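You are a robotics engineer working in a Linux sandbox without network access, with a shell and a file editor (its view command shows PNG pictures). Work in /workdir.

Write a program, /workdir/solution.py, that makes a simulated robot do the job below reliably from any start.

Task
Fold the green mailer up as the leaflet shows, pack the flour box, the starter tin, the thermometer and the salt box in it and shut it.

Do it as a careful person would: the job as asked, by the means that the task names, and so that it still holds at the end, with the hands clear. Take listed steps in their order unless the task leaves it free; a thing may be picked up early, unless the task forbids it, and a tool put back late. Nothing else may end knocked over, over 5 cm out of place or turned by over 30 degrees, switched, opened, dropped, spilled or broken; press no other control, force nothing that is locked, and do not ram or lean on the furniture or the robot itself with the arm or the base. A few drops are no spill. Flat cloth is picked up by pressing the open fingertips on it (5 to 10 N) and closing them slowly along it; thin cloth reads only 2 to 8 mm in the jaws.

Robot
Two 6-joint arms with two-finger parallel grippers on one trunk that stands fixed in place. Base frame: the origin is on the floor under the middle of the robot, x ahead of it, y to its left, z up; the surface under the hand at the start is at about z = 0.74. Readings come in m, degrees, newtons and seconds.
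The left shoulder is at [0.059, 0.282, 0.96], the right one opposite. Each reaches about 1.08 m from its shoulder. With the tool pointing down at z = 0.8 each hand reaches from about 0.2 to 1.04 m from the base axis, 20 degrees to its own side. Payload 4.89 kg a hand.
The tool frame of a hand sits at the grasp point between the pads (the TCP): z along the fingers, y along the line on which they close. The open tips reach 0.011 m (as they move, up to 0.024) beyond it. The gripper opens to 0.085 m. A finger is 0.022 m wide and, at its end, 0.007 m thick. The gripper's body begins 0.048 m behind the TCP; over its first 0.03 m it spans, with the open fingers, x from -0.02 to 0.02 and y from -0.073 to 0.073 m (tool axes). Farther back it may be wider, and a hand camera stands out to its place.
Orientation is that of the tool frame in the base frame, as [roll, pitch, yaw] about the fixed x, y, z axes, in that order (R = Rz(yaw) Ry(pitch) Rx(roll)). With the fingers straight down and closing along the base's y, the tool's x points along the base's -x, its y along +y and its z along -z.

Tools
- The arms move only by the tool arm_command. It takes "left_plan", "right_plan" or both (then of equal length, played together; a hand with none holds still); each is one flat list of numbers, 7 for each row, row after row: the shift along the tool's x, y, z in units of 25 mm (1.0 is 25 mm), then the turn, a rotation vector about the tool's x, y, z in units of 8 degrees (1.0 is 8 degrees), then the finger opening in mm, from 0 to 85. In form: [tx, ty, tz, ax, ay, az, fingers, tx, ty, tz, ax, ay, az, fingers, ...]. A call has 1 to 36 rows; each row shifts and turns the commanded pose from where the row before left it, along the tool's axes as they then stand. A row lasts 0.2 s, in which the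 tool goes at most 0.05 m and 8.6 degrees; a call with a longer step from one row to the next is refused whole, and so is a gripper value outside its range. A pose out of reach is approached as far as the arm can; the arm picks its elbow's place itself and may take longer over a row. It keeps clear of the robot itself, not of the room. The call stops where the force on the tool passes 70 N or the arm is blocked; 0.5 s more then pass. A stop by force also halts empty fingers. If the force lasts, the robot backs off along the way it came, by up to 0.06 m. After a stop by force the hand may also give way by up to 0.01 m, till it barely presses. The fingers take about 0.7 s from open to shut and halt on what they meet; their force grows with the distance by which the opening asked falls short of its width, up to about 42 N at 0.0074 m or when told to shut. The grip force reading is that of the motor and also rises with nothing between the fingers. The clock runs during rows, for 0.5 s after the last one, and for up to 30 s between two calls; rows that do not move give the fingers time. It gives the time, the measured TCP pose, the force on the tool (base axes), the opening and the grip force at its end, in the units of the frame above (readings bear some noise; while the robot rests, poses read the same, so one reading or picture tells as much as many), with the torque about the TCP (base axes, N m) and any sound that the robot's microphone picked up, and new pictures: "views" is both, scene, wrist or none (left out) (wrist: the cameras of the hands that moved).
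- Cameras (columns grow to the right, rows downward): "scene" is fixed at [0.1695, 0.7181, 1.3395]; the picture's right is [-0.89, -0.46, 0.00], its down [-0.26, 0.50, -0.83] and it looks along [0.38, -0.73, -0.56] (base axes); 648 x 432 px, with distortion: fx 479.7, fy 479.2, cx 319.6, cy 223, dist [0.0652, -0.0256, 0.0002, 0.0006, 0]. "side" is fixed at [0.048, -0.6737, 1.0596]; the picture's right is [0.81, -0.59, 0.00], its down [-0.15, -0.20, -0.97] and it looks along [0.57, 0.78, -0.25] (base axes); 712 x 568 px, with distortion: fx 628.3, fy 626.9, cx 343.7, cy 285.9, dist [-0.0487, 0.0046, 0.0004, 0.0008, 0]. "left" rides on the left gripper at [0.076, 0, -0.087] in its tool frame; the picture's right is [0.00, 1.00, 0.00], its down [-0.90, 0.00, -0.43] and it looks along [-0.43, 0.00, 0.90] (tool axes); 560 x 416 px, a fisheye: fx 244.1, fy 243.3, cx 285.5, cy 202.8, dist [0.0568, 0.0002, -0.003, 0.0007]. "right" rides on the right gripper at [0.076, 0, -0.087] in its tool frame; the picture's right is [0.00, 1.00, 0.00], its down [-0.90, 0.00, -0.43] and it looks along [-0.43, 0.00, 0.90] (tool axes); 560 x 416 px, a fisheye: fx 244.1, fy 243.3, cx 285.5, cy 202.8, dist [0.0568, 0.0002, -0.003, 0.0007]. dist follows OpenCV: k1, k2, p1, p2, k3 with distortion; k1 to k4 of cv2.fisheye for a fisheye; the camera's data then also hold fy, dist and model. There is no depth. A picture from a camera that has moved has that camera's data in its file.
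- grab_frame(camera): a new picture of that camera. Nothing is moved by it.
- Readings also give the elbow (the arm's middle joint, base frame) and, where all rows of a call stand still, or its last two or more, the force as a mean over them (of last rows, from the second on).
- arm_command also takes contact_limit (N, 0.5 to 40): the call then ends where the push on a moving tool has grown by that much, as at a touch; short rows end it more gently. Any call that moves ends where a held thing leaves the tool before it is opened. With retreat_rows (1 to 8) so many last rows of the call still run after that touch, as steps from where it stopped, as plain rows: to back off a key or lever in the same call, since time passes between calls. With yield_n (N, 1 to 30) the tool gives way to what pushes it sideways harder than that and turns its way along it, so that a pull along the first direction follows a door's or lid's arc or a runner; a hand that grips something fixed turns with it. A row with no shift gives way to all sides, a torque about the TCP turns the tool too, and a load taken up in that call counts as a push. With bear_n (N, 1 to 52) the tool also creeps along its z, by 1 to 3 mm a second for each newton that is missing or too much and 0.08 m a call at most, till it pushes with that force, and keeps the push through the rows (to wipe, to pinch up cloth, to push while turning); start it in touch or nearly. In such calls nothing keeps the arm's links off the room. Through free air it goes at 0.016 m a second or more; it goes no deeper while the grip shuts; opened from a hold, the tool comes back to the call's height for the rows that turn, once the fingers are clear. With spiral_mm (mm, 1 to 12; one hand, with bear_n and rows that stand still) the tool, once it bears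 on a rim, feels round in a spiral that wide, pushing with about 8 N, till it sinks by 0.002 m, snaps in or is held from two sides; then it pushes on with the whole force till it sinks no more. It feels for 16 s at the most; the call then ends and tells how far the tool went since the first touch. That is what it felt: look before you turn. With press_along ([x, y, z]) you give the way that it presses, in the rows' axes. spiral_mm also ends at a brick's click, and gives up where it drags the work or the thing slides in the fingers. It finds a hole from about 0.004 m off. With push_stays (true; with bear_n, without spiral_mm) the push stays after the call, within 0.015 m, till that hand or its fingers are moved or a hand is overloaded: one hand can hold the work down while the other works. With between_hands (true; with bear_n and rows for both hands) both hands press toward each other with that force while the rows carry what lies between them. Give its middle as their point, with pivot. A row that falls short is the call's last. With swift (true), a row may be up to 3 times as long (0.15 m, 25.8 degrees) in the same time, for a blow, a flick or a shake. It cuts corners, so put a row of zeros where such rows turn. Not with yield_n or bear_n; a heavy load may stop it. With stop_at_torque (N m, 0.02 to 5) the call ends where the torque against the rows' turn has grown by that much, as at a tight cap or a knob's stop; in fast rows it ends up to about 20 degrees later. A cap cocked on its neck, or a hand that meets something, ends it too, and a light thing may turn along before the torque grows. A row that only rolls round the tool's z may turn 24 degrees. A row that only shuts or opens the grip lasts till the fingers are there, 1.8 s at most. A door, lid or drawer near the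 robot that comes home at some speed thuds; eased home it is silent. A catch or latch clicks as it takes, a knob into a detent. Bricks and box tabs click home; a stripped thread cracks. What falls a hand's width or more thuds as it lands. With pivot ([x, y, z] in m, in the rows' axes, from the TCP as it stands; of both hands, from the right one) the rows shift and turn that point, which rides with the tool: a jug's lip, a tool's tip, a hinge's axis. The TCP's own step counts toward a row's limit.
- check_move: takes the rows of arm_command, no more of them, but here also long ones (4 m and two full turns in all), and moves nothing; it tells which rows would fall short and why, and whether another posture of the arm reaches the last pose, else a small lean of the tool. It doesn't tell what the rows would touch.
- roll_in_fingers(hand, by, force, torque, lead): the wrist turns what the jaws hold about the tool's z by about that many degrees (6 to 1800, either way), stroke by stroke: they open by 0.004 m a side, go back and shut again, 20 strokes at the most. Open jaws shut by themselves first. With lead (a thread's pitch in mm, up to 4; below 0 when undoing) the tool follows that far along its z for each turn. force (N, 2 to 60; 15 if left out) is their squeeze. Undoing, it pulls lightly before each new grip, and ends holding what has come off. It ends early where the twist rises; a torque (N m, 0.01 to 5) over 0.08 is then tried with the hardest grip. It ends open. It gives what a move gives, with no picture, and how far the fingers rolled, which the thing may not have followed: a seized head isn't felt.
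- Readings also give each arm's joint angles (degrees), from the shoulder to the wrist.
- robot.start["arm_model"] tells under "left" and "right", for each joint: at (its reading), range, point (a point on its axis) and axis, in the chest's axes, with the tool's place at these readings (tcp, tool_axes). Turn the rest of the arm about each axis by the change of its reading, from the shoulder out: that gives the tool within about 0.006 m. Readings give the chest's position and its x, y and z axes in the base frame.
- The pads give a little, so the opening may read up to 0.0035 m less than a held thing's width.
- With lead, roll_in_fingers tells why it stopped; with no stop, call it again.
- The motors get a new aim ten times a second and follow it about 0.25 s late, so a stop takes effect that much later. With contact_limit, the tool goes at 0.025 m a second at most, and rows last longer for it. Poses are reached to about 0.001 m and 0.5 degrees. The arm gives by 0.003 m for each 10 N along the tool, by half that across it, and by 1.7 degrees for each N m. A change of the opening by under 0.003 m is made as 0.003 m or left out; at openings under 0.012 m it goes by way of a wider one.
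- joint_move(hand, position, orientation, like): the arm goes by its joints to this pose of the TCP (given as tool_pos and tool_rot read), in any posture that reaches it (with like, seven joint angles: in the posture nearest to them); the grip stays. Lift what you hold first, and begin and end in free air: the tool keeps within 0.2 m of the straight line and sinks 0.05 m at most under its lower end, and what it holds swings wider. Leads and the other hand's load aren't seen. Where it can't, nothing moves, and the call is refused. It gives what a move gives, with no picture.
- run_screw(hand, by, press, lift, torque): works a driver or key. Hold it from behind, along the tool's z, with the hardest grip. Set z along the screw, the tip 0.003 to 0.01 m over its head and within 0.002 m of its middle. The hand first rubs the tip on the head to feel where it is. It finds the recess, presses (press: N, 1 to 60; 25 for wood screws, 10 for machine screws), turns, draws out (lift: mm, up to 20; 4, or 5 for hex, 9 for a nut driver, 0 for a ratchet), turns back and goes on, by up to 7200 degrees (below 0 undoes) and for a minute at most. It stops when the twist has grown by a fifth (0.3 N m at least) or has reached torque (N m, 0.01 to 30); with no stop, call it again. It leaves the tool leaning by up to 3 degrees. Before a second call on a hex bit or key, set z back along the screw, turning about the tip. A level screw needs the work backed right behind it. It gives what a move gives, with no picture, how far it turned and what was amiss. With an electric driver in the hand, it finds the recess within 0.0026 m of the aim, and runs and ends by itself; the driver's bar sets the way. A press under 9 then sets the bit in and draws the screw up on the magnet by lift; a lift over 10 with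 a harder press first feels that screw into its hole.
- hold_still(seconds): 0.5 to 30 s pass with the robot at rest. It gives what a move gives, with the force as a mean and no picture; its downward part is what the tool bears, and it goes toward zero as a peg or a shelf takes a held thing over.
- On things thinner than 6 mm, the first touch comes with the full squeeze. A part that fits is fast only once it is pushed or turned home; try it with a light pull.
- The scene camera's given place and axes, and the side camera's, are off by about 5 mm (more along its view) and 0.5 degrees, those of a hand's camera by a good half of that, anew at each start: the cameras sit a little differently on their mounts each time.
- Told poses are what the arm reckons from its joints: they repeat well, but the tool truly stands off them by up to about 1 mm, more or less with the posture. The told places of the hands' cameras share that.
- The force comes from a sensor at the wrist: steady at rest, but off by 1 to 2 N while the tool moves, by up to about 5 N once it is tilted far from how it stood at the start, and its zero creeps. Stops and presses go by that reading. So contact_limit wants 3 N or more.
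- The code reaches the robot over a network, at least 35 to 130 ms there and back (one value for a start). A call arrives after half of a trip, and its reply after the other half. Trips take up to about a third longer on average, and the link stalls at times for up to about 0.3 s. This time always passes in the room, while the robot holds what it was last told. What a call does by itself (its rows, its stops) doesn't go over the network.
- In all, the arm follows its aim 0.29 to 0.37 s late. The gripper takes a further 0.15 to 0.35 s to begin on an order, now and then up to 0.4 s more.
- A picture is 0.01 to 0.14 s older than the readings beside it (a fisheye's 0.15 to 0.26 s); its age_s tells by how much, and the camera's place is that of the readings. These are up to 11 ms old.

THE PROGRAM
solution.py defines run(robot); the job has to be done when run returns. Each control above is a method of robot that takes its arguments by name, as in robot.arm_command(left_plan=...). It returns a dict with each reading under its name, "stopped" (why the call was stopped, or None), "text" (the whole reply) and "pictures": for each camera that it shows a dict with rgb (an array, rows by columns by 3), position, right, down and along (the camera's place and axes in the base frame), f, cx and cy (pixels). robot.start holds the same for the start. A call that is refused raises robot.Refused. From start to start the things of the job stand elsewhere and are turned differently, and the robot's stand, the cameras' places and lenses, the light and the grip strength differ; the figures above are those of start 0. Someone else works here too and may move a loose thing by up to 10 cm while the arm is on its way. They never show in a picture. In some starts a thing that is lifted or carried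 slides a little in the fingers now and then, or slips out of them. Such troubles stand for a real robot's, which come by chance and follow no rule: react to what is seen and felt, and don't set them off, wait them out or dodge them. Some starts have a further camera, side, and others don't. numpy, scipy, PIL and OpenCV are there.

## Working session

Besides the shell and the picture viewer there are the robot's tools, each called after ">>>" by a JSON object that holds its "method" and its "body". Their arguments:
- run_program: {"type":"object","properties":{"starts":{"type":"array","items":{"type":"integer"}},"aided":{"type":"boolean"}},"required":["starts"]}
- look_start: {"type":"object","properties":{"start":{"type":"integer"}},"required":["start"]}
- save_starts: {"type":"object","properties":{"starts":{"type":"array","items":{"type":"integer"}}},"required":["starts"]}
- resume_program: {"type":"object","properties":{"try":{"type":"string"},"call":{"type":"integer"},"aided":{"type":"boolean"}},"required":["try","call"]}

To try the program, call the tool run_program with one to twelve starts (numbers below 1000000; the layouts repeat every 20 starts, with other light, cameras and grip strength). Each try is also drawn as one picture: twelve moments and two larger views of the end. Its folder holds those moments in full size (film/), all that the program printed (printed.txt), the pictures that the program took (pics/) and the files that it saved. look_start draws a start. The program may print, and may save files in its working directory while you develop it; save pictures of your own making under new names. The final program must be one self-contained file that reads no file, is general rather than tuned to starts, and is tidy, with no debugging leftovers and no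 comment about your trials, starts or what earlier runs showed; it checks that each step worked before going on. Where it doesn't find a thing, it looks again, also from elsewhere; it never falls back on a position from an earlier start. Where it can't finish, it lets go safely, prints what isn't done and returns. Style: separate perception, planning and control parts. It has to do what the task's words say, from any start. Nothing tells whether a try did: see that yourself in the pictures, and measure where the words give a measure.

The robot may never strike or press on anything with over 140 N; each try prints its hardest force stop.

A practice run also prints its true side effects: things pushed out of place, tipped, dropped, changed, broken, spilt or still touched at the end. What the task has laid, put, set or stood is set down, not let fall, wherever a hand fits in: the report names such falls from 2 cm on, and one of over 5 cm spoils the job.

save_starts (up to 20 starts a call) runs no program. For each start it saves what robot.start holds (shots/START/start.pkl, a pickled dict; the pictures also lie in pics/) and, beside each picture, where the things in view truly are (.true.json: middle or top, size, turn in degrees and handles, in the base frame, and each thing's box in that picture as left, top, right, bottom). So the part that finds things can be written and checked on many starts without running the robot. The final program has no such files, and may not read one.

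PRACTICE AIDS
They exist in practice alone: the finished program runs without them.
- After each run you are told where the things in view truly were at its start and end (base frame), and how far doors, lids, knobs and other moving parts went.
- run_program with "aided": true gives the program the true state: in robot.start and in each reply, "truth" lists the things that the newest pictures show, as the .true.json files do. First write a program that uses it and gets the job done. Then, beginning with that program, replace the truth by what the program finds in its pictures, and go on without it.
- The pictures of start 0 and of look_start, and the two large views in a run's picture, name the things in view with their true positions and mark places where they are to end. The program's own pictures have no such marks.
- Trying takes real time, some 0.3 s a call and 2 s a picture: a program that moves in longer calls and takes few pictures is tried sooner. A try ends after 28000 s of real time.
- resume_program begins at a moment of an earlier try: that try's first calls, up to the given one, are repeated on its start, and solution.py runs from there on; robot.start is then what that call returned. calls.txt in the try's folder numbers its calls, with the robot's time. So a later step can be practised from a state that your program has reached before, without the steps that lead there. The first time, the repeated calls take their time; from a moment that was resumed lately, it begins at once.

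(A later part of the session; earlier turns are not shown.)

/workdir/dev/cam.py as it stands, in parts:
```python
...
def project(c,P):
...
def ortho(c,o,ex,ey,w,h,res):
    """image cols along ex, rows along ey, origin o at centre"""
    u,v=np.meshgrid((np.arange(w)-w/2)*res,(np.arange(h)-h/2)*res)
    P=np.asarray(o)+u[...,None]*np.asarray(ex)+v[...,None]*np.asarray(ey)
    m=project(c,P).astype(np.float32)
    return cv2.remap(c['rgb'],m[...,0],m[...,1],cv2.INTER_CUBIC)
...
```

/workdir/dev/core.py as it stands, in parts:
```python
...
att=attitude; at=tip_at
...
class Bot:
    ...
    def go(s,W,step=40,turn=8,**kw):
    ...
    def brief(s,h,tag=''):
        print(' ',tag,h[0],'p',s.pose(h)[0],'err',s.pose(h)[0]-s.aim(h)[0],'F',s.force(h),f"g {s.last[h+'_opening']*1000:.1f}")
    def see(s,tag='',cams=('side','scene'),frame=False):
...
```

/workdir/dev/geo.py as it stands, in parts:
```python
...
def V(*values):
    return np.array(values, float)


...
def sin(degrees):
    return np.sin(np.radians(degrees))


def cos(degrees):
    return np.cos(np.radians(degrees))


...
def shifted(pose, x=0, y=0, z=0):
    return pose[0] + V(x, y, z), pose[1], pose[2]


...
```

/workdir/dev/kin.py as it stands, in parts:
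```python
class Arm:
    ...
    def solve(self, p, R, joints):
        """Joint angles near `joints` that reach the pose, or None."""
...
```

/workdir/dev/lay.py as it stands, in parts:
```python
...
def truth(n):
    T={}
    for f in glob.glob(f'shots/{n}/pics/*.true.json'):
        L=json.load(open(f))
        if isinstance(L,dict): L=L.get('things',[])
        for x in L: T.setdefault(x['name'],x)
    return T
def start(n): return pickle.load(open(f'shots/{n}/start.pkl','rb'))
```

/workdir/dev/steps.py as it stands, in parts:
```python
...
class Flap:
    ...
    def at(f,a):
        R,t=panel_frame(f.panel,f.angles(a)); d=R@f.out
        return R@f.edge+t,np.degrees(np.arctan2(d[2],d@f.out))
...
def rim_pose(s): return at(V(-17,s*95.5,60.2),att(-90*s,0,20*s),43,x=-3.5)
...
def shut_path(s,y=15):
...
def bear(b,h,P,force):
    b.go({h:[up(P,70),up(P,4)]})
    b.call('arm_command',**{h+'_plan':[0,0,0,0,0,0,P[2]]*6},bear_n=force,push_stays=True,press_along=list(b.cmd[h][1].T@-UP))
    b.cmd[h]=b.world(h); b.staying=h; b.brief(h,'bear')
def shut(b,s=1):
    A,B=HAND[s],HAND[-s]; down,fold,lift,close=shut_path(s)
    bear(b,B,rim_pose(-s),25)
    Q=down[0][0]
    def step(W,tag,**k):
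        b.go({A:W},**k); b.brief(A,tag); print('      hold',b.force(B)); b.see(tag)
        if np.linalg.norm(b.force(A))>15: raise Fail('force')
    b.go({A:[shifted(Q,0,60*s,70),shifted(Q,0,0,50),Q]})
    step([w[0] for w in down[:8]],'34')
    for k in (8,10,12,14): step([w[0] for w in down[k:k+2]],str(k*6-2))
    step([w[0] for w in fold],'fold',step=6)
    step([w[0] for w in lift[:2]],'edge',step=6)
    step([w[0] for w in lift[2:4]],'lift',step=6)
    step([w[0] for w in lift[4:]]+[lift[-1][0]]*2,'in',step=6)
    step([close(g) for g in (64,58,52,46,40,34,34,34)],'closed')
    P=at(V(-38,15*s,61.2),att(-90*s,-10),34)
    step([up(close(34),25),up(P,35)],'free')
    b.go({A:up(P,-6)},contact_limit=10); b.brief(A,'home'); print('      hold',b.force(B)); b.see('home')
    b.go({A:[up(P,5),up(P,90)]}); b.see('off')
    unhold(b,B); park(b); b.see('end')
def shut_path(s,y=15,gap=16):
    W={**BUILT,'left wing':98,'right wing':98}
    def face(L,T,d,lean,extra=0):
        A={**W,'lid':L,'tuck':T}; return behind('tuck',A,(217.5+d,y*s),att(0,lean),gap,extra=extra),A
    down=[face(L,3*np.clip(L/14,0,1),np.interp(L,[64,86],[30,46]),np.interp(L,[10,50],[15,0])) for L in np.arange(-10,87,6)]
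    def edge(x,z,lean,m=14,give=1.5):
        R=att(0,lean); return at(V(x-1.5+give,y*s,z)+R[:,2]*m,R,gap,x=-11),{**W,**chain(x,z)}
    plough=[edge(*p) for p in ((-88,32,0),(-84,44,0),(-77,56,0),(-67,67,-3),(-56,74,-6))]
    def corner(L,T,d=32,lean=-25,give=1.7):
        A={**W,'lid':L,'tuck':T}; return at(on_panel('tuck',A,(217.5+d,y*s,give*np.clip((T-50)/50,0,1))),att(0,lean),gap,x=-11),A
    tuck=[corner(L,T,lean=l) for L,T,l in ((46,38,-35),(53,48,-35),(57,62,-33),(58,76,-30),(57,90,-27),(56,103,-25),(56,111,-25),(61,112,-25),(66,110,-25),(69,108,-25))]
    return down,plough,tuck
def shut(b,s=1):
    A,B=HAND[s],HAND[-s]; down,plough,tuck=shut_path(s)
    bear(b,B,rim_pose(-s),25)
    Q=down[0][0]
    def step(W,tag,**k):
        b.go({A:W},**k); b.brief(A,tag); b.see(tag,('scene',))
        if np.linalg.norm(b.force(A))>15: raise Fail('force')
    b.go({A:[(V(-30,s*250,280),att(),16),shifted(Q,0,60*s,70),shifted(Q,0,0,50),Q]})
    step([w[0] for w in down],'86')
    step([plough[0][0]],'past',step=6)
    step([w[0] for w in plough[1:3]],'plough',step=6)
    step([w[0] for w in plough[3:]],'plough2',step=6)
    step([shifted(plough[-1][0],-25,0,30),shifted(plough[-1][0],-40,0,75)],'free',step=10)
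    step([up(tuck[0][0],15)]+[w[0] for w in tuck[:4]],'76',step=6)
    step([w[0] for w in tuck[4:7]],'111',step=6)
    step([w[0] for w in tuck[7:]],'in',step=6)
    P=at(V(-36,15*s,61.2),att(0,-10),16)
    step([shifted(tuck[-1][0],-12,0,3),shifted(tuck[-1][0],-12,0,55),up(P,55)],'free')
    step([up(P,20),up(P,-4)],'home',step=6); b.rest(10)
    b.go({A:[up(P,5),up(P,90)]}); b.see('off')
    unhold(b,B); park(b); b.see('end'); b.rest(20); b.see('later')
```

View /workdir/tmp/a.png

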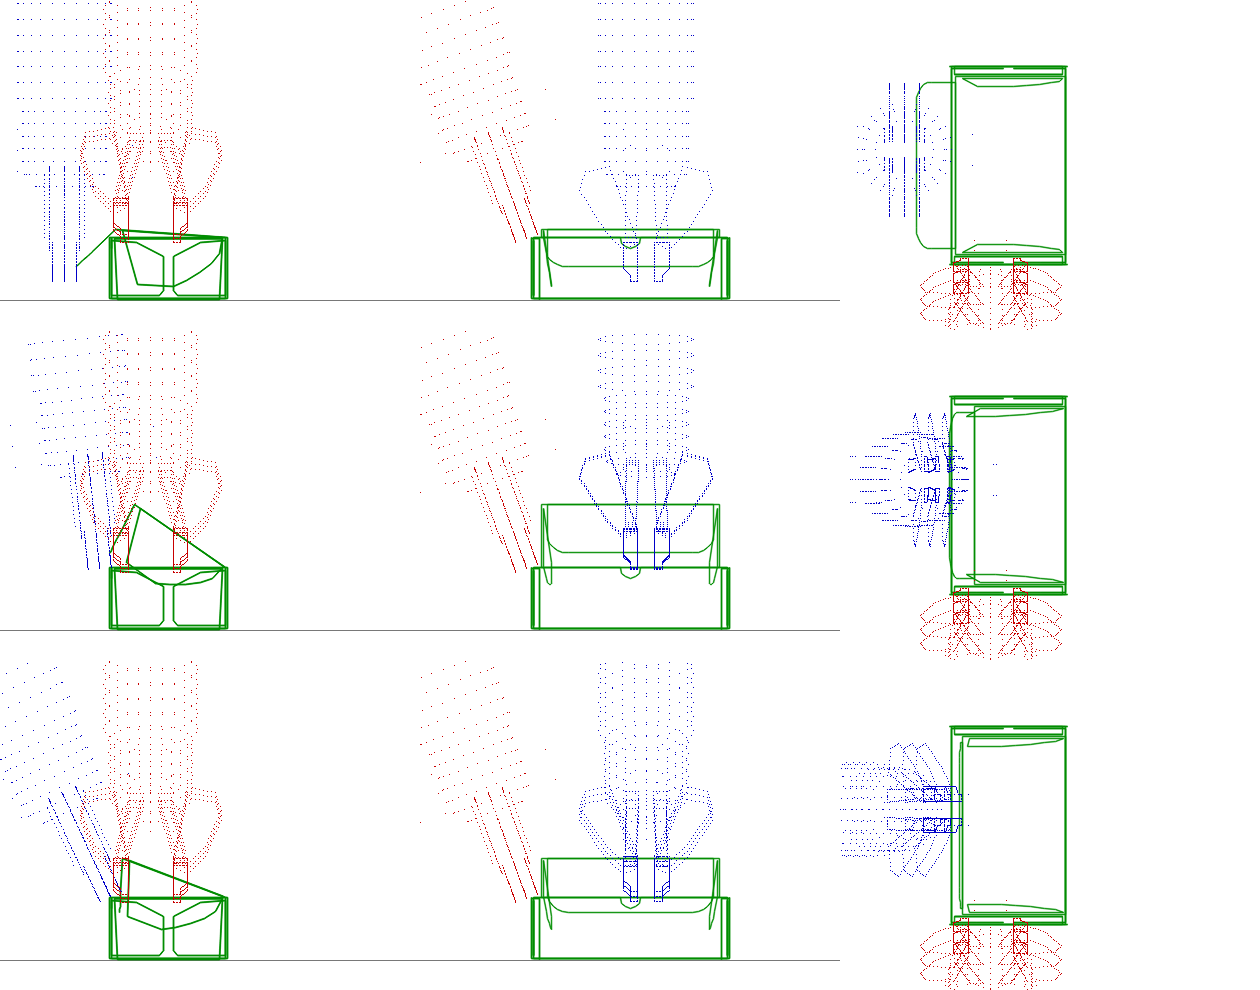

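```bash
cd /workdir; sed -i 's/(-77,56,0),(-67,67,-3),(-56,74,-6))\]/(-77,57,0),(-67,70,-3),(-56,80,-6))]/' dev/steps.py; ./mk
```

```text
(no output)
```

>>> {"method": "resume_program", "body": {"try": "034_start8", "call": 344, "aided": true}}

```text
start 8: the program ran to its end; ended at 508 s after 27 calls; force stops 0; side effects: starter kit lid is still touched; starter kit flap is still touched; starter kit right side is still touched; starter kit right roll is still touched; picture: runs/035_start8/film.png
truly, at the start (base frame, m): green mailer middle [0.596, 0.07, 0.741], turned -94.0 degrees; flour box middle [0.644, 0.379, 0.748], turned 33.0 degrees; green mailer inside top [0.6, 0.069, 0.743], turned -94.0 degrees; starter tin middle [0.761, 0.351, 0.749], turned -107.0 degrees; thermometer middle [0.61, -0.239, 0.748], turned -54.0 degrees; salt box middle [0.779, -0.243, 0.748], turned -149.0 degrees; green mailer left inner wall middle [0.609, 0.256, 0.741], turned to 0.0 degrees (shut 90.0, open 0.0); post cap middle [0.517, 0.504, 0.746], turned -90.0 degrees; warmer lid middle [0.787, 0.53, 0.755], turned -90.0 degrees; green mailer left wall top middle [0.607, 0.224, 0.741], turned to 0.0 degrees (shut 90.0, open 0.0); top frame middle [0.642, 0.585, 0.744], turned -90.0 degrees; post cap middle [0.517, 0.556, 0.746], turned -90.0 degrees; green mailer left outer wall middle [0.605, 0.192, 0.741], turned to -0.0 degrees (shut 90.0, open 0.0); green mailer right inner wall middle [0.583, -0.116, 0.741], turned to 0.0 degrees (shut 90.0, open 0.0); green mailer left back ear middle [0.685, 0.177, 0.741], turned to 0.0 degrees (shut 90.0, open 0.0); green mailer right wall top middle [0.585, -0.085, 0.741], turned to 0.0 degrees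 (shut 90.0, open 0.0)
truly, at the end (base frame, m): green mailer middle [0.605, 0.064, 0.741], turned -99.0 degrees; flour box middle [0.611, 0.097, 0.751], turned -9.0 degrees; green mailer inside top [0.608, 0.064, 0.743], turned -99.0 degrees; starter tin middle [0.611, 0.101, 0.769], turned -110.0 degrees; thermometer middle [0.599, 0.033, 0.751], turned -99.0 degrees; green mailer right wall top middle [0.59, -0.024, 0.8], turned to 88.0 degrees (shut 90.0, open 0.0); green mailer tuck flap middle [0.532, 0.076, 0.794], turned to 22.1 degrees (shut 90.0, open 0.0); green mailer right lid wing middle [0.593, -0.014, 0.78], turned to 96.4 degrees (shut 90.0, open 0.0); green mailer right outer wall middle [0.59, -0.028, 0.771], turned to 90.4 degrees (shut 90.0, open 0.0); green mailer right inner wall middle [0.591, -0.021, 0.771], turned to 91.2 degrees (shut 90.0, open 0.0); green mailer lid middle [0.607, 0.064, 0.801], turned to 89.1 degrees (shut 90.0, open 0.0); green mailer front wall middle [0.552, 0.073, 0.77], turned to 90.9 degrees (shut 90.0, open 0.0); green mailer right back ear middle [0.621, -0.029, 0.769], turned to 90.0 degrees (shut 90.0, open 0.0); green mailer left lid wing middle [0.618, 0.141, 0.78], turned to 101.5 degrees (shut 90.0, open 0.0); green mailer left wall top middle [0.619, 0.153, 0.799], turned to 92.1 degrees (shut 90.0, open 0.0); green mailer left outer wall middle [0.619, 0.157, 0.771], turned to 89.5 degrees (shut 90.0, open 0.0)
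truly, parts that move: green mailer left inner wall turns from 90 (shut) to 0 (open) degrees: 0 at the start, 0 to 87.1 on the way, 87.1 at the end; green mailer left wall top turns from 90 (shut) to 0 (open) degrees: 0 at the start, 0 to 93 on the way, 92.1 at the end; green mailer left outer wall turns from 90 (shut) to 0 (open) degrees: -0 at the start, -0 to 89.5 on the way, 89.5 at the end; green mailer right inner wall turns from 90 (shut) to 0 (open) degrees: 0 at the start, 0 to 91.3 on the way, 91.2 at the end; green mailer left back ear turns from 90 (shut) to 0 (open) degrees: 0 at the start, 0 to 89.5 on the way, 89.5 at the end; green mailer right wall top turns from 90 (shut) to 0 (open) degrees: 0 at the start, 0 to 88 on the way, 88 at the end; green mailer left lid wing turns from 90 (shut) to 0 (open) degrees: 1 at the start, 1 to 169.5 on the way, 101.5 at the end; green mailer right lid wing turns from 90 (shut) to 0 (open) degrees: -0 at the start, -0 to 165.3 on the way, 96.4 at the end
[2] t473 start: lbe=90 rbe=90 lo=90 lt=93 li=86 ro=90 rt=88 ri=91 lw=102 rw=96 | d [599.   64.7] -6.9 z 0.741 tilt 0
  bear r p [ -16.3 -106.7   78.4] err [0. 0. 0.] F [-2.7 -1.8 25.2] g 44.8
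  86 l p [-97.4  16.3  92.9] err [-1.   1.3 -0.9] F [ 1.1 -0.2  1.2] g 16.0
[7] t486 86: F=90 L=85 T=3.0 rbe=90 lt=93 ro=90 rt=88 ri=91 lw=102 rw=96 | d [0.  0.3] 0.0 z 0.741 tilt 0
  past l p [-100.6   15.7   41.4] err [-1.6  0.7 -1.1] F [-2.8  1.2  1.7] g 16.0
[9] t489 past: F=91 L=86 T=47 rbe=90 li=87 ro=90 rt=88 ri=91 lw=102 rw=96 | d [0.  0.3] 0.0 z 0.741 tilt 0
  plough l p [-91.   16.2  65.2] err [-3.   1.2 -2.3] F [-4.5  2.4  0. ] g 15.6
[11] t491 plough: F=91 L=76 T=62 rbe=90 lt=92 ro=90 rt=88 ri=91 lw=102 rw=96 | d [ 1.2 -0. ] -0.3 z 0.741 tilt 0
  plough2 l p [-70.   15.6  87.3] err [-1.9  0.6 -2. ] F [-3.   1.5  0.7] g 15.6
[13] t493 plough2: F=91 L=58 T=91 rbe=90 lt=92 ro=90 rt=88 ri=91 lw=102 rw=96 | d [ 1.2 -0. ] -0.3 z 0.741 tilt 0
  free l p [-108.8   15.4  162.8] err [-0.8  0.4 -1.5] F [ 0.4  0.  -0.6] g 16.0
[15] t496 free: F=91 B=89 L=50 T=45 rbe=90 ro=90 rt=88 ri=91 lw=102 rw=96 | d [1.4 0.1] -0.3 z 0.741 tilt 0
  76 l p [-81.4  15.6 108.8] err [-1.4  0.6 -0.4] F [-2.7  1.   0.8] g 16.0
[17] t500 76: F=91 L=65 T=57 rbe=90 lt=92 ro=90 rt=88 ri=91 lw=102 rw=96 | d [1.8 0.7] -0.2 z 0.741 tilt 0
  111 l p [-62.8  15.7 104.1] err [-2.8  0.7 -0.6] F [-7.5  1.9  2.2] g 16.0
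[19] t502 111: F=91 L=67 T=93 rbe=90 lt=92 ro=90 rt=88 ri=91 lw=102 rw=96 | d [2.9 0.6] -1.0 z 0.741 tilt 0
  in l p [-68.2  15.6  83.6] err [-2.6  0.6  0.7] F [-7.4  1.6  4.2] g 16.0
[21] t503 in: F=91 L=78 T=81 rbe=90 lt=92 ro=90 rt=88 ri=91 lw=102 rw=96 | d [5.4 0.4] -2.1 z 0.741 tilt 0
  free l p [-41.6  15.3 139.2] err [-1.4  0.3 -1.1] F [-0.8  0.2  0.4] g 16.0
[23] t505 free: F=91 L=58 T=49 rbe=90 lt=92 ro=90 rt=88 ri=91 lw=102 rw=96 | d [5.4 0.4] -2.1 z 0.741 tilt 0
  home l p [-40.9  15.1  88.8] err [-0.7  0.1  7.5] F [-5.   0.4 18.2] g 16.4
[25] t508 home: F=91 L=89 T=22 rbe=90 lt=92 ro=90 rt=88 ri=91 lw=102 rw=96 | d [5.8 0.5] -2.2 z 0.741 tilt 0
FAIL force
[27] t508 fail: F=91 L=89 T=22 rbe=90 lt=92 li=87 ro=90 rt=88 ri=91 lw=102 rw=96 | d [5.8 0.5] -2.2 z 0.741 tilt 0
```

```bash
cd /workdir; cat > dev/tucksim.py <<'E'
import numpy as np
from scipy.optimize import minimize
H=np.array([54.3,59.7]); d2r=np.pi/180
def dirv(a): return np.array([-np.sin(a*d2r),np.cos(a*d2r)])
def nrm(a): return np.array([np.cos(a*d2r),np.sin(a*d2r)])
def pt(L,T,d,o=1.5): return H+105*dirv(L)+d*dirv(L+T)+o*nrm(L+T)
def M(a,amax,aset,My): return My*min((a-aset)/(amax-aset),1)
def sim(path,mu,Tmax,Tset,Lset,off=(0,0),k=2.3,show=False):
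    L,T=Lset,Tset; d0=None; low=99; 
    P=np.vstack([np.linspace(a,b,int(np.linalg.norm(b-a)/.5)+2)[1:] for a,b in zip(path[:-1],path[1:])])+off
    Nmax=0; clear=99; out=[]
    for p in P:
        for it in range(60):
            c=H+105*dirv(L); u=dirv(L+T); n=nrm(L+T); d=(p-c)@u; pen=1.5-(p-c)@n
            if pen<=0 or d>53 : F=np.zeros(2); d0=d; N=0
            else:
                if d0 is None: d0=d
                N=k*pen; f=np.clip(k*(d-d0),-mu*N,mu*N); dd=d-f/k; F=-N*n+f*u
            cr=lambda r:r[0]*F[1]-r[1]*F[0]
            tT=cr(p-c)-M(T,Tmax,Tset,134)-max(T-115,0)*60; tL=cr(p-H)-M(L,87,Lset,142)
            J=np.array([[-(p-H)[1],-(p-c)[1]],[(p-H)[0],(p-c)[0]]])*d2r
            K=k*J.T@J/d2r+np.diag([4,3+60*(T>115)]); st=np.linalg.solve(K,[tL,tT]); L+=st[0]; T+=st[1]
            if abs(st).max()<.002: break
        if N: d0=dd
        Nmax=max(Nmax,N); e=pt(L,T,51.5,0)
        if -58<e[0]<-51: clear=min(clear,e[1]-59.7)
        if e[1]<61 and len(out)==0: out=[e[0]]
    return f'clear {clear:5.1f} x_entry {out[0] if out else 0:6.1f} end L {L:.0f} T {T:.0f} d {d:.0f} ez {e[1]:.0f} Nmax {Nmax:.1f}'
if __name__=='__main__':
    old=np.array([pt(L,T,32,1.5-1.7*np.clip((T-50)/50,0,1)) for L,T in ((40,30),(46,38),(53,48),(57,62),(58,76),(57,90),(56,103),(56,111),(61,112),(66,110),(69,108))])
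    for mu in (.3,.4,.5): print('old',mu,sim(old,mu,91,45,50,(-2,0)))
    spec=((44,40,42,0),(50,55,42,0),(54,70,39,.3),(55,82,35,.8),(53,94,33,1.3),(51,106,33,1.8),(51,116,33,2.5),(57,116,33,2.5),(63,116,33,2.5),(67,114,33,2.5))
    new=np.array([pt(L,T,d,1.5-g) for L,T,d,g in spec]); print(new.round(1).tolist())
    for mu in (.25,.4,.6):
        for Tset,Lset,off in ((60,50,(0,0)),(55,55,(-3,-3)),(65,46,(3,3)),(55,46,(-3,3)),(65,55,(3,-3))): print(mu,Tset,Lset,off,sim(new,mu,113,Tset,Lset,off))
E
python3 dev/tucksim.py
```

```text
old 0.3 clear  99.0 x_entry  -93.2 end L 89 T 42 d -5 ez 27 Nmax 2.3
old 0.4 clear  99.0 x_entry  -93.9 end L 89 T 43 d -5 ez 27 Nmax 2.5
old 0.5 clear  -1.2 x_entry  -59.5 end L 75 T 101 d 21 ez 35 Nmax 6.4
[[-60.3, 141.1], [-67.1, 117.8], [-63.7, 100.6], [-56.1, 94.8], [-47.7, 95.3], [-39.9, 95.3], [-33.7, 93.4], [-36.8, 84.0], [-38.8, 74.4], [-40.8, 67.7]]
0.25 60 50 (0, 0) clear   9.7 x_entry  -40.1 end L 65 T 115 d 36 ez 52 Nmax 8.4
0.25 55 55 (-3, -3) clear  99.0 x_entry  -86.6 end L 92 T 47 d -11 ez 17 Nmax 2.1
0.25 65 46 (3, 3) clear  20.5 x_entry  -38.7 end L 65 T 117 d 33 ez 53 Nmax 9.5
0.25 55 46 (-3, 3) clear  99.0 x_entry  -92.0 end L 88 T 47 d -10 ez 26 Nmax 2.5
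0.25 65 55 (3, -3) clear   6.0 x_entry  -37.8 end L 69 T 117 d 33 ez 46 Nmax 13.2
0.4 60 50 (0, 0) clear  20.0 x_entry  -40.3 end L 66 T 115 d 35 ez 51 Nmax 5.6
0.4 55 55 (-3, -3) clear   9.8 x_entry  -41.5 end L 72 T 111 d 28 ez 41 Nmax 4.9
0.4 65 46 (3, 3) clear  27.9 x_entry  -39.2 end L 61 T 117 d 40 ez 59 Nmax 7.3
0.4 55 46 (-3, 3) clear  25.3 x_entry  -44.7 end L 63 T 110 d 37 ez 56 Nmax 3.6
0.4 65 55 (3, -3) clear  12.7 x_entry  -37.8 end L 70 T 118 d 31 ez 44 Nmax 12.0
0.6 60 50 (0, 0) clear  25.6 x_entry  -40.7 end L 63 T 115 d 40 ez 57 Nmax 4.6
0.6 55 55 (-3, -3) clear  17.9 x_entry  -42.7 end L 67 T 111 d 36 ez 49 Nmax 3.8
0.6 65 46 (3, 3) clear  31.3 x_entry    0.0 end L 59 T 117 d 44 ez 63 Nmax 6.6
0.6 55 46 (-3, 3) clear  32.7 x_entry    0.0 end L 58 T 111 d 45 ez 64 Nmax 2.9
0.6 65 55 (3, -3) clear  16.4 x_entry  -37.9 end L 68 T 117 d 35 ez 48 Nmax 10.5
```

```bash
cd /workdir; python3 - <<'E'
s=open('dev/steps.py').read()
s=s.replace("(-67,70,-3),(-56,80,-6))]","(-67,70,-3),(-56,80,-6),(-40,84,-14))]")
a=s.index("    def corner(L,T,d=32"); e=s.index("    return down,plough,tuck")
s=s[:a]+"""    tuck=[(at(V(x,y*s,z),att(0,l),gap,x=-11),W) for x,z,l in ((-60,143,-35),(-65,120,-35),(-62,103,-33),(-55,97,-30),(-47,96,-27),(-39.5,95,-25),(-33.5,92,-25),(-36.5,83,-22),(-38.5,74,-20),(-40.5,66.5,-18))]
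"""+s[e:]
s=s.replace("def shut_path(s,y=15,gap=16)","def shut_path(s,y=8,gap=30)").replace("bear(b,B,rim_pose(-s),25)\n    Q=down[0][0]\n    def step(W,tag,**k):\n        b.go({A:W},**k); b.brief(A,tag); b.see(tag,('scene',))","bear(b,B,rim_pose(-s),32)\n    Q=down[0][0]\n    def step(W,tag,**k):\n        b.go({A:W},**k); b.brief(A,tag); b.see(tag,('scene',))")
s=s.replace("shifted(plough[-1][0],-25,0,30),shifted(plough[-1][0],-40,0,75)","shifted(plough[-1][0],-25,0,5),shifted(plough[-1][0],-50,0,30),shifted(plough[-1][0],-50,0,75)")
s=s.replace("P=at(V(-36,15*s,61.2),att(0,-10),16)","P=at(V(-36,8*s,61.2),att(0,-10),30,x=11)")
open('dev/steps.py','w').write(s)
E
./mk
```

```text
(no output)
```

>>> {"method": "resume_program", "body": {"try": "034_start8", "call": 344, "aided": true}}

```text
start 8: the program ran to its end; ended at 551 s after 38 calls; force stops 0; side effects: none; picture: runs/036_start8/film.png
truly, at the start (base frame, m): green mailer middle [0.596, 0.07, 0.741], turned -94.0 degrees; flour box middle [0.644, 0.379, 0.748], turned 33.0 degrees; green mailer inside top [0.6, 0.069, 0.743], turned -94.0 degrees; starter tin middle [0.761, 0.351, 0.749], turned -107.0 degrees; thermometer middle [0.61, -0.239, 0.748], turned -54.0 degrees; salt box middle [0.779, -0.243, 0.748], turned -149.0 degrees; green mailer left inner wall middle [0.609, 0.256, 0.741], turned to 0.0 degrees (shut 90.0, open 0.0); post cap middle [0.517, 0.504, 0.746], turned -90.0 degrees; warmer lid middle [0.787, 0.53, 0.755], turned -90.0 degrees; green mailer left wall top middle [0.607, 0.224, 0.741], turned to 0.0 degrees (shut 90.0, open 0.0); top frame middle [0.642, 0.585, 0.744], turned -90.0 degrees; post cap middle [0.517, 0.556, 0.746], turned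 -90.0 degrees; green mailer left outer wall middle [0.605, 0.192, 0.741], turned to -0.0 degrees (shut 90.0, open 0.0); green mailer right inner wall middle [0.583, -0.116, 0.741], turned to 0.0 degrees (shut 90.0, open 0.0); green mailer left back ear middle [0.685, 0.177, 0.741], turned to 0.0 degrees (shut 90.0, open 0.0); green mailer right wall top middle [0.585, -0.085, 0.741], turned to 0.0 degrees (shut 90.0, open 0.0)
truly, at the end (base frame, m): green mailer middle [0.6, 0.067, 0.741], turned -97.0 degrees; flour box middle [0.606, 0.1, 0.751], turned -8.0 degrees; green mailer inside top [0.604, 0.067, 0.743], turned -97.0 degrees; starter tin middle [0.605, 0.103, 0.769], turned -108.0 degrees; thermometer middle [0.595, 0.036, 0.751], turned -97.0 degrees; salt box middle [0.594, 0.035, 0.768], turned 173.0 degrees; green mailer left wall top middle [0.612, 0.157, 0.799], turned to 92.5 degrees (shut 90.0, open 0.0); green mailer right wall top middle [0.588, -0.022, 0.8], turned to 88.1 degrees (shut 90.0, open 0.0); green mailer left outer wall middle [0.612, 0.16, 0.771], turned to 89.5 degrees (shut 90.0, open 0.0); green mailer right outer wall middle [0.588, -0.025, 0.771], turned to 89.5 degrees (shut 90.0, open 0.0); green mailer left inner wall middle [0.611, 0.153, 0.771], turned to 86.8 degrees (shut 90.0, open 0.0); green mailer right inner wall middle [0.589, -0.018, 0.771], turned to 91.2 degrees (shut 90.0, open 0.0); green mailer left lid wing middle [0.611, 0.144, 0.777], turned to 101.5 degrees (shut 90.0, open 0.0); green mailer right lid wing middle [0.591, -0.012, 0.776], turned to 96.4 degrees (shut 90.0, open 0.0); green mailer right back ear middle [0.618, -0.026, 0.769], turned to 89.5 degrees (shut 90.0, open 0.0); post cap middle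 [0.517, 0.504, 0.746], turned -90.0 degrees
truly, parts that move: green mailer left inner wall turns from 90 (shut) to 0 (open) degrees: 0 at the start, 0 to 86.8 on the way, 86.8 at the end; green mailer left wall top turns from 90 (shut) to 0 (open) degrees: 0 at the start, 0 to 92.8 on the way, 92.5 at the end; green mailer left outer wall turns from 90 (shut) to 0 (open) degrees: -0 at the start, -0 to 89.5 on the way, 89.5 at the end; green mailer right inner wall turns from 90 (shut) to 0 (open) degrees: 0 at the start, 0 to 91.3 on the way, 91.2 at the end; green mailer left back ear turns from 90 (shut) to 0 (open) degrees: 0 at the start, 0 to 89.5 on the way, 89.5 at the end; green mailer right wall top turns from 90 (shut) to 0 (open) degrees: 0 at the start, 0 to 88.1 on the way, 88.1 at the end; green mailer right lid wing turns from 90 (shut) to 0 (open) degrees: 96.4 at the start, 96.4 to 96.4 on the way, 96.4 at the end; green mailer left lid wing turns from 90 (shut) to 0 (open) degrees: 101.7 at the start, 101.5 to 101.7 on the way, 101.5 at the end
t473 start: lbe=90 rbe=90 lo=90 lt=93 li=86 ro=90 rt=88 ri=91 lw=102 rw=96 | d [599.   64.7] -6.9 z 0.741 tilt 0
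  bear r p [ -16.  -106.1   78.3] err [0. 0. 0.] F [-3.  -1.9 31.5] g 44.8
  86 l p [-96.8   8.8  91.6] err [-0.3  0.8 -1.5] F [-0.3 -0.   1.2] g 30.4
[7] t487 86: F=90 L=85 T=3.0 rbe=90 lt=93 ro=90 rt=88 ri=91 lw=102 rw=96 | d [0.  0.3] 0.0 z 0.741 tilt 0
  past l p [-100.5    9.    40.4] err [-1.5  1.  -1.4] F [-2.   0.1  1.8] g 30.4
[9] t489 past: F=91 L=86 T=47 rbe=90 li=87 ro=90 rt=88 ri=91 lw=102 rw=96 | d [0.  0.3] 0.0 z 0.741 tilt 0
  plough l p [-90.2   9.2  64.3] err [-2.2  1.2 -2.5] F [-4.1  1.7  0.5] g 30.4
[11] t491 plough: F=91 L=75 T=64 rbe=90 lt=93 ro=90 rt=88 ri=91 lw=102 rw=96 | d [0.4 0.3] -0.1 z 0.741 tilt 0
  plough2 l p [-54.2   8.   90. ] err [-1.2  0.  -0.8] F [-2.1  0.7  0.1] g 30.4
[13] t494 plough2: F=91 L=49 T=109 rbe=90 lt=93 ro=90 rt=88 ri=91 lw=102 rw=96 | d [0.8 0.3] -0.2 z 0.741 tilt 0
  free l p [-104.4    8.2  164.3] err [-1.4  0.2 -1.5] F [ 0.1  0.1 -0.9] g 30.4
[15] t497 free: F=91 B=89 L=49 T=55 rbe=90 ro=90 rt=88 ri=91 lw=102 rw=96 | d [0.6 0.2] -0.2 z 0.741 tilt 0
  76 l p [-78.1   8.7 110.5] err [-1.7  0.7 -1.6] F [-2.7  0.8  0.5] g 30.4
[17] t501 76: F=91 L=54 T=82 rbe=90 lt=93 ro=90 rt=88 ri=91 lw=102 rw=96 | d [0.8 0.3] -0.2 z 0.741 tilt 0
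  111 l p [-55.4   8.4 108.2] err [-1.9  0.4 -0.7] F [-4.2  1.1  0.5] g 30.4
[19] t503 111: F=91 L=50 T=113 rbe=90 lt=93 ro=90 rt=88 ri=91 lw=102 rw=96 | d [1.  0.4] 0.0 z 0.741 tilt 0
  in l p [-60.    8.4  84. ] err [-1.7  0.4 -1.7] F [-2.3  0.6  0.4] g 30.4
[21] t505 in: F=91 L=66 T=111 rbe=90 lt=93 ro=90 rt=88 ri=91 lw=102 rw=96 | d [1.4 0.4] -0.1 z 0.741 tilt 0
  free l p [-30.6   8.3 139.8] err [-1.3  0.3 -1.7] F [-0.4  0.5 -0.8] g 30.4
[23] t507 free: F=90 L=66 T=102 rbe=90 lt=93 ro=90 rt=88 ri=91 lw=102 rw=96 | d [1.4 0.4] -0.1 z 0.741 tilt 0
  home l p [-30.1   8.6  82.6] err [-0.8  0.6  0.1] F [-2.5  1.   4.3] g 30.8
[25] t509 home: F=90 L=92 T=88 rbe=90 lt=92 ro=90 rt=88 ri=91 lw=102 rw=96 | d [1.4 0.7] -0.2 z 0.741 tilt 0
[29] t522 off: F=90 B=91 L=92 T=88 rbe=90 lt=92 ro=90 rt=88 ri=91 rw=96 | d [1.6 0.6] -0.3 z 0.741 tilt 0
[30] stopped in row 3 (right hand): the held thing left the tool; the commanded pose is now the measured one
[35] t530 end: lbe=90 rbe=90 lo=90 lt=92 li=87 ro=90 rt=88 ri=91 lw=102 rw=96 | d [0.7 2.8] -0.4 z 0.741 tilt 0
[38] t551 later: lbe=90 rbe=90 lo=90 lt=92 li=87 ro=90 rt=88 ri=91 lw=102 rw=96 | d [0.7 2.8] -0.4 z 0.741 tilt 0
```

```bash
cd /workdir
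grep -i "note\|heard" runs/036*/printed.txt; python3 dev/sheet.py 036 3 520 'side#-1:150,150,450,400' 'scene#-1:200,140,420,340' 'scene#-3:200,140,420,340'
```

```text
(no output)
```

View /workdir/tmp/a.png

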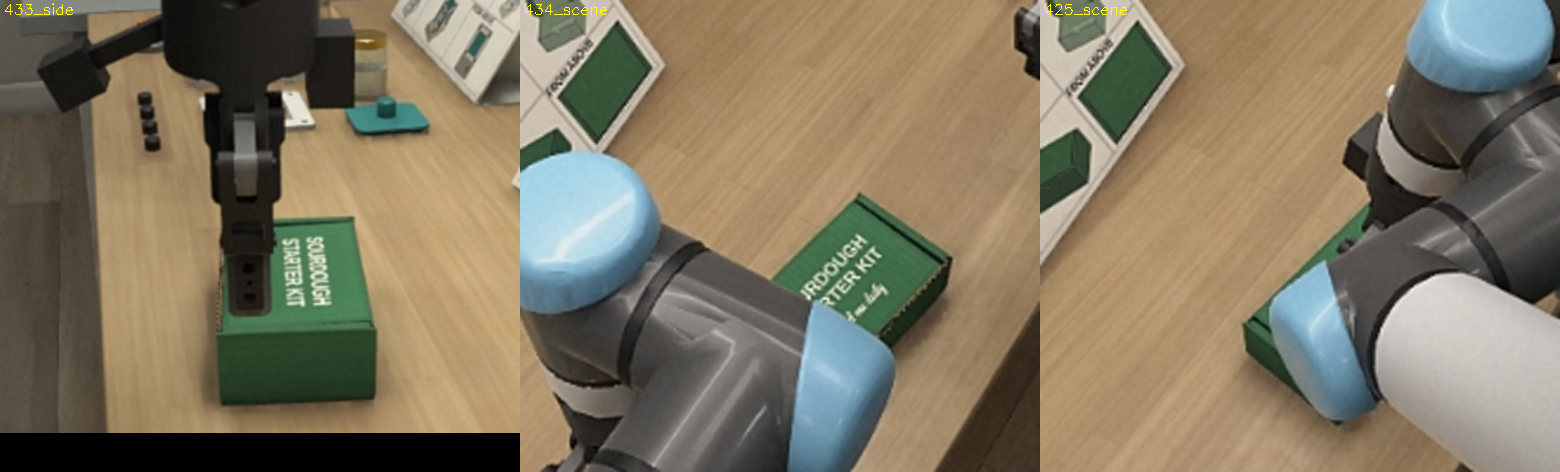

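```bash
cd /workdir; ls runs/016*/pics | grep png | tr '\n' ' '; cat runs/016*/pics/$(ls runs/016*/pics | grep left.json | head -1); python3 dev/sheet.py 016 3 560 'left#0,2,4,6' 'right#0,3'; python3 -c "
import sys; sys.path.insert(0,'dev'); import lay
s=lay.start(3); print(s.keys()); print({k:(v if k!='rgb' else v.shape) for k,v in s['pictures']['left'].items()})
for n in range(20):
    t=lay.truth(n); m=t['green mailer']; print(n,m['centre'][:2],(m['yaw']+180)%180-90,[t[k]['centre'][:2] if k in t else None for k in ('flour box','starter tin','thermometer','salt box')])"
```

```text
000_left.png 000_right.png 000_scene.png 000_side.png 001_side.png 002_scene.png 007_left.png 010_left.png 014_left.png 017_left.png 021_left.png 024_left.png 028_left.png 031_left.png 035_left.png 040_right.png 044_right.png 047_right.png 051_right.png 055_right.png 058_right.png {"position": [0.613, 0.2999, 1.1267], "right": [0.0003, 1.0, -0.0006], "down": [0.9022, -0.0, 0.4313], "along": [0.4313, -0.0006, -0.9022], "f": 244.1, "cx": 285.5, "cy": 202.8, "fy": 243.3, "dist": [0.0568, 0.0002, -0.003, 0.0007], "model": "fisheye", "age_s": 0.241}dict_keys(['stopped', 'text', 'time_s', 'left_tool_pos', 'left_tool_rot', 'left_contact_force', 'left_ft_torque', 'left_opening', 'left_gripper_force', 'left_joint angles', 'left_elbow', 'right_tool_pos', 'right_tool_rot', 'right_contact_force', 'right_ft_torque', 'right_opening', 'right_gripper_force', 'right_joint angles', 'right_elbow', 'chest position', 'chest axes', 'pictures', 'arm_model'])
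{'position': array([0.571 , 0.3725, 1.1225]), 'right': array([5.e-04, 1.e+00, 1.e-04]), 'down': array([ 9.028e-01, -5.000e-04,  4.301e-01]), 'along': array([ 4.301e-01, -2.000e-04, -9.028e-01]), 'f': 244.1, 'cx': 285.5, 'cy': 202.8, 'fy': 243.3, 'dist': array([ 0.0568,  0.0002, -0.003 ,  0.0007]), 'model': 'fisheye', 'age_s': 0.21, 'rgb': (416, 560, 3)}
0 [0.557, -0.039] -22.0 [[0.522, 0.224], [0.542, 0.39], [0.464, -0.306], [0.575, -0.299]]
1 [0.541, -0.031] 35.0 [[0.617, 0.242], [0.411, 0.227], [0.613, -0.281], [0.431, -0.244]]
2 [0.611, -0.046] 23.0 [[0.587, 0.331], [0.746, 0.195], [0.649, -0.324], [0.538, -0.276]]
3 [0.565, 0.069] -14.0 [[0.829, 0.209], [0.522, 0.322], [0.686, -0.211], [0.548, -0.249]]
4 [0.588, 0.01] 18.0 [[0.642, 0.309], [0.536, 0.394], [0.762, -0.197], [0.623, -0.252]]
5 [0.472, -0.103] -30.0 [[0.605, 0.179], [0.5, 0.181], [0.547, -0.456], [0.404, -0.379]]
6 [0.443, 0.016] 4.0 [[0.625, 0.364], [0.515, 0.294], [0.668, -0.25], [0.661, -0.152]]
7 [0.63, -0.059] 33.0 [[0.751, 0.212], [0.578, 0.237], [0.679, -0.295], [0.708, -0.402]]
8 [0.596, 0.07] -4.0 [[0.644, 0.379], [0.761, 0.351], [0.61, -0.239], [0.779, -0.243]]
9 [0.635, 0.044] -17.0 [[0.861, 0.242], [0.601, 0.293], [0.574, -0.353], [0.753, -0.315]]
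10 [0.537, -0.067] -8.0 [[0.8, 0.175], [0.605, 0.344], [0.689, -0.289], [0.823, -0.267]]
11 [0.54, 0.008] 19.0 [[0.486, 0.314], [0.385, 0.254], [0.487, -0.36], [0.688, -0.338]]
12 [0.458, 0.007] -4.0 [[0.681, 0.211], [0.499, 0.291], [0.447, -0.337], [0.708, -0.146]]
13 [0.477, 0.023] -1.0 [[0.673, 0.245], [0.379, 0.282], [0.525, -0.288], [0.377, -0.371]]
14 [0.577, 0.071] -10.0 [[0.543, 0.403], [0.758, 0.244], [0.555, -0.292], [0.713, -0.162]]
15 [0.578, 0.039] -29.0 [[0.715, 0.319], [0.466, 0.387], [0.464, -0.288], [0.623, -0.24]]
16 [0.692, -0.007] -31.0 [[0.653, 0.217], [0.57, 0.33], [0.606, -0.296], [0.783, -0.337]]
17 [0.584, -0.083] 34.0 [[0.76, 0.234], [0.545, 0.413], [0.519, -0.391], [0.799, -0.161]]
18 [0.577, -0.027] 42.0 [[0.762, 0.298], [0.528, 0.289], [0.701, -0.29], [0.502, -0.243]]
19 [0.503, 0.104] -12.0 [[0.435, 0.333], [0.75, 0.279], [0.598, -0.178], [0.52, -0.199]]
```

View /workdir/tmp/a.png

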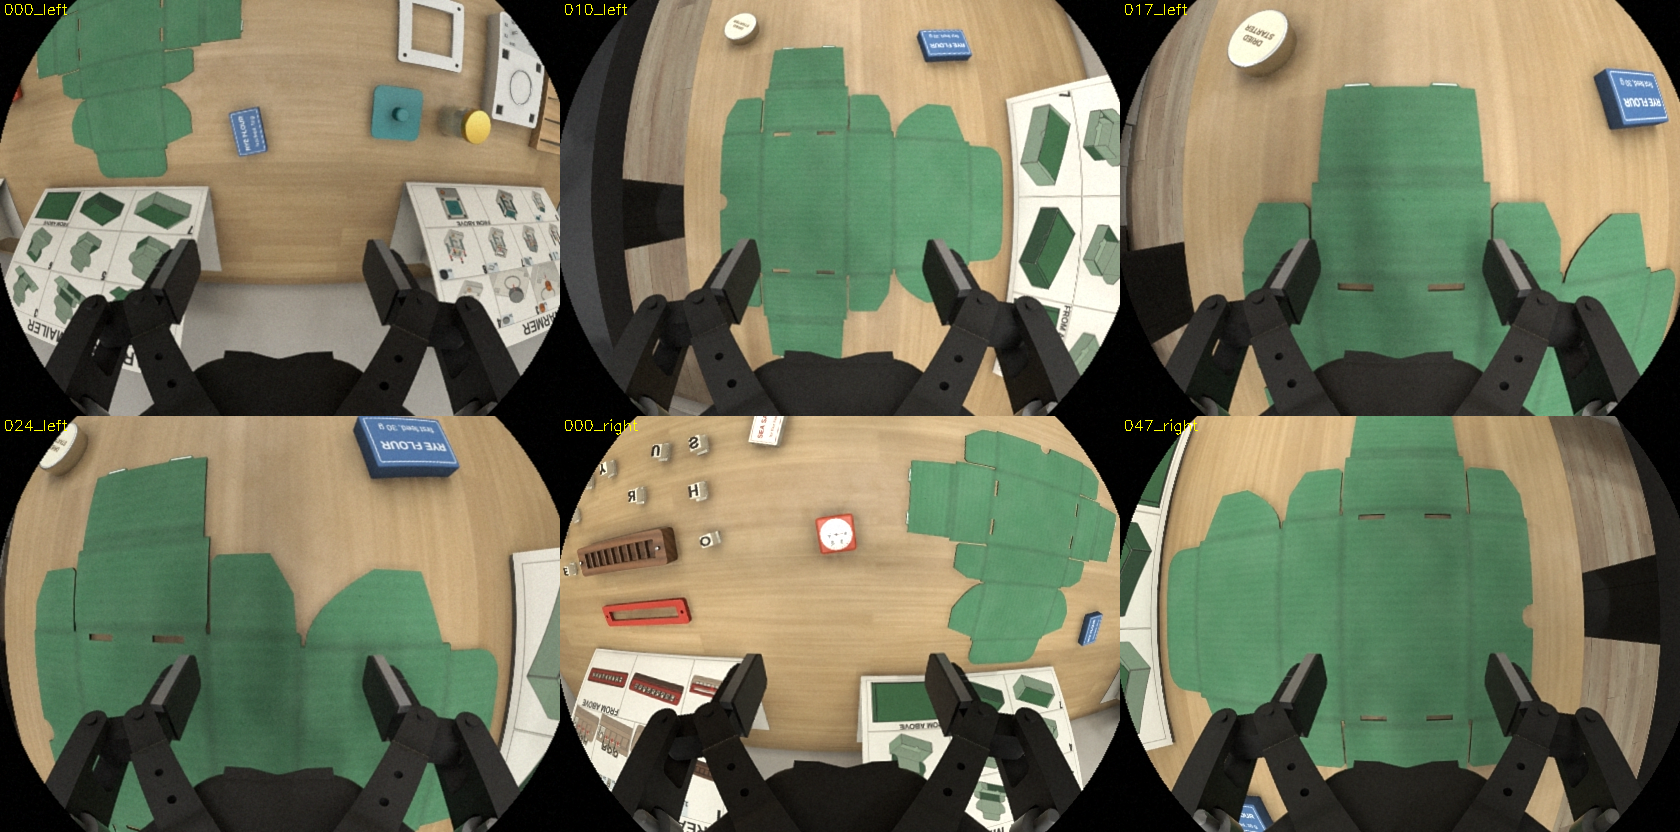

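```bash
cd /workdir; python3 - <<'E'
import sys; sys.path.insert(0,'dev'); import lay, cam, numpy as np, cv2
tiles=[]
for n in range(20):
    s=lay.start(n); t=lay.truth(n); m=t['green mailer']; out=f'{n:2d}'; row=[]
    for h in ('left','right'):
        c=s['pictures'][h]
        a=np.radians(m['yaw']+90); a=(a+np.pi/2)%np.pi-np.pi/2; o=np.array(m['centre']); ex=np.array([np.cos(a),np.sin(a),0])
        uv=cam.project(c,o+np.outer(np.linspace(0,.2,20),ex)).round().astype(int); ok=(uv[:,0]>20)&(uv[:,0]<540)&(uv[:,1]>5)&(uv[:,1]<230)
        col=np.median(c['rgb'][uv[ok,1],uv[ok,0]],0) if ok.any() else np.zeros(3)
        out+=f' {h[0]} mailer {col.astype(int)} table {np.median(c["rgb"][60:200,200:360].reshape(-1,3),0).astype(int)}'
        for k in (('flour box','starter tin') if h=='left' else ('thermometer','salt box')):
            p=np.array(t[k]['centre']); p[2]=.757; row.append(cam.ortho(c,p,[0,-1,0],[-1,0,0],96,96,.0011))
    tiles.append(np.hstack(row))
    if n%2==0: print(out)
cv2.imwrite('tmp/a.png',np.vstack([np.hstack(tiles[i:i+4]) for i in range(0,20,4)])[...,::-1])
E
```

```text
 0 l mailer [ 83 138 105] table [186 170 138] r mailer [ 98 148 111] table [183 155 120]
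 2 l mailer [131 197 151] table [253 228 183] r mailer [118 177 134] table [211 185 146]
 4 l mailer [111 164 120] table [220 186 145] r mailer [100 148 109] table [175 149 113]
 6 l mailer [ 77 119  84] table [180 154 114] r mailer [ 92 136  92] table [182 149 104]
 8 l mailer [ 94 145 107] table [188 164 130] r mailer [ 94 141 102] table [182 153 116]
10 l mailer [ 89 143 109] table [193 175 140] r mailer [ 84 134  96] table [164 144 108]
12 l mailer [ 94 142 103] table [201 170 133] r mailer [ 94 139 103] table [190 157 122]
14 l mailer [ 82 130 104] table [163 144 120] r mailer [ 81 131 103] table [145 128 104]
16 l mailer [ 92 143 102] table [117 138 100] r mailer [0 0 0] table [88 85 69]
18 l mailer [115 147  95] table [236 172 119] r mailer [ 90 139  98] table [174 152 113]
```

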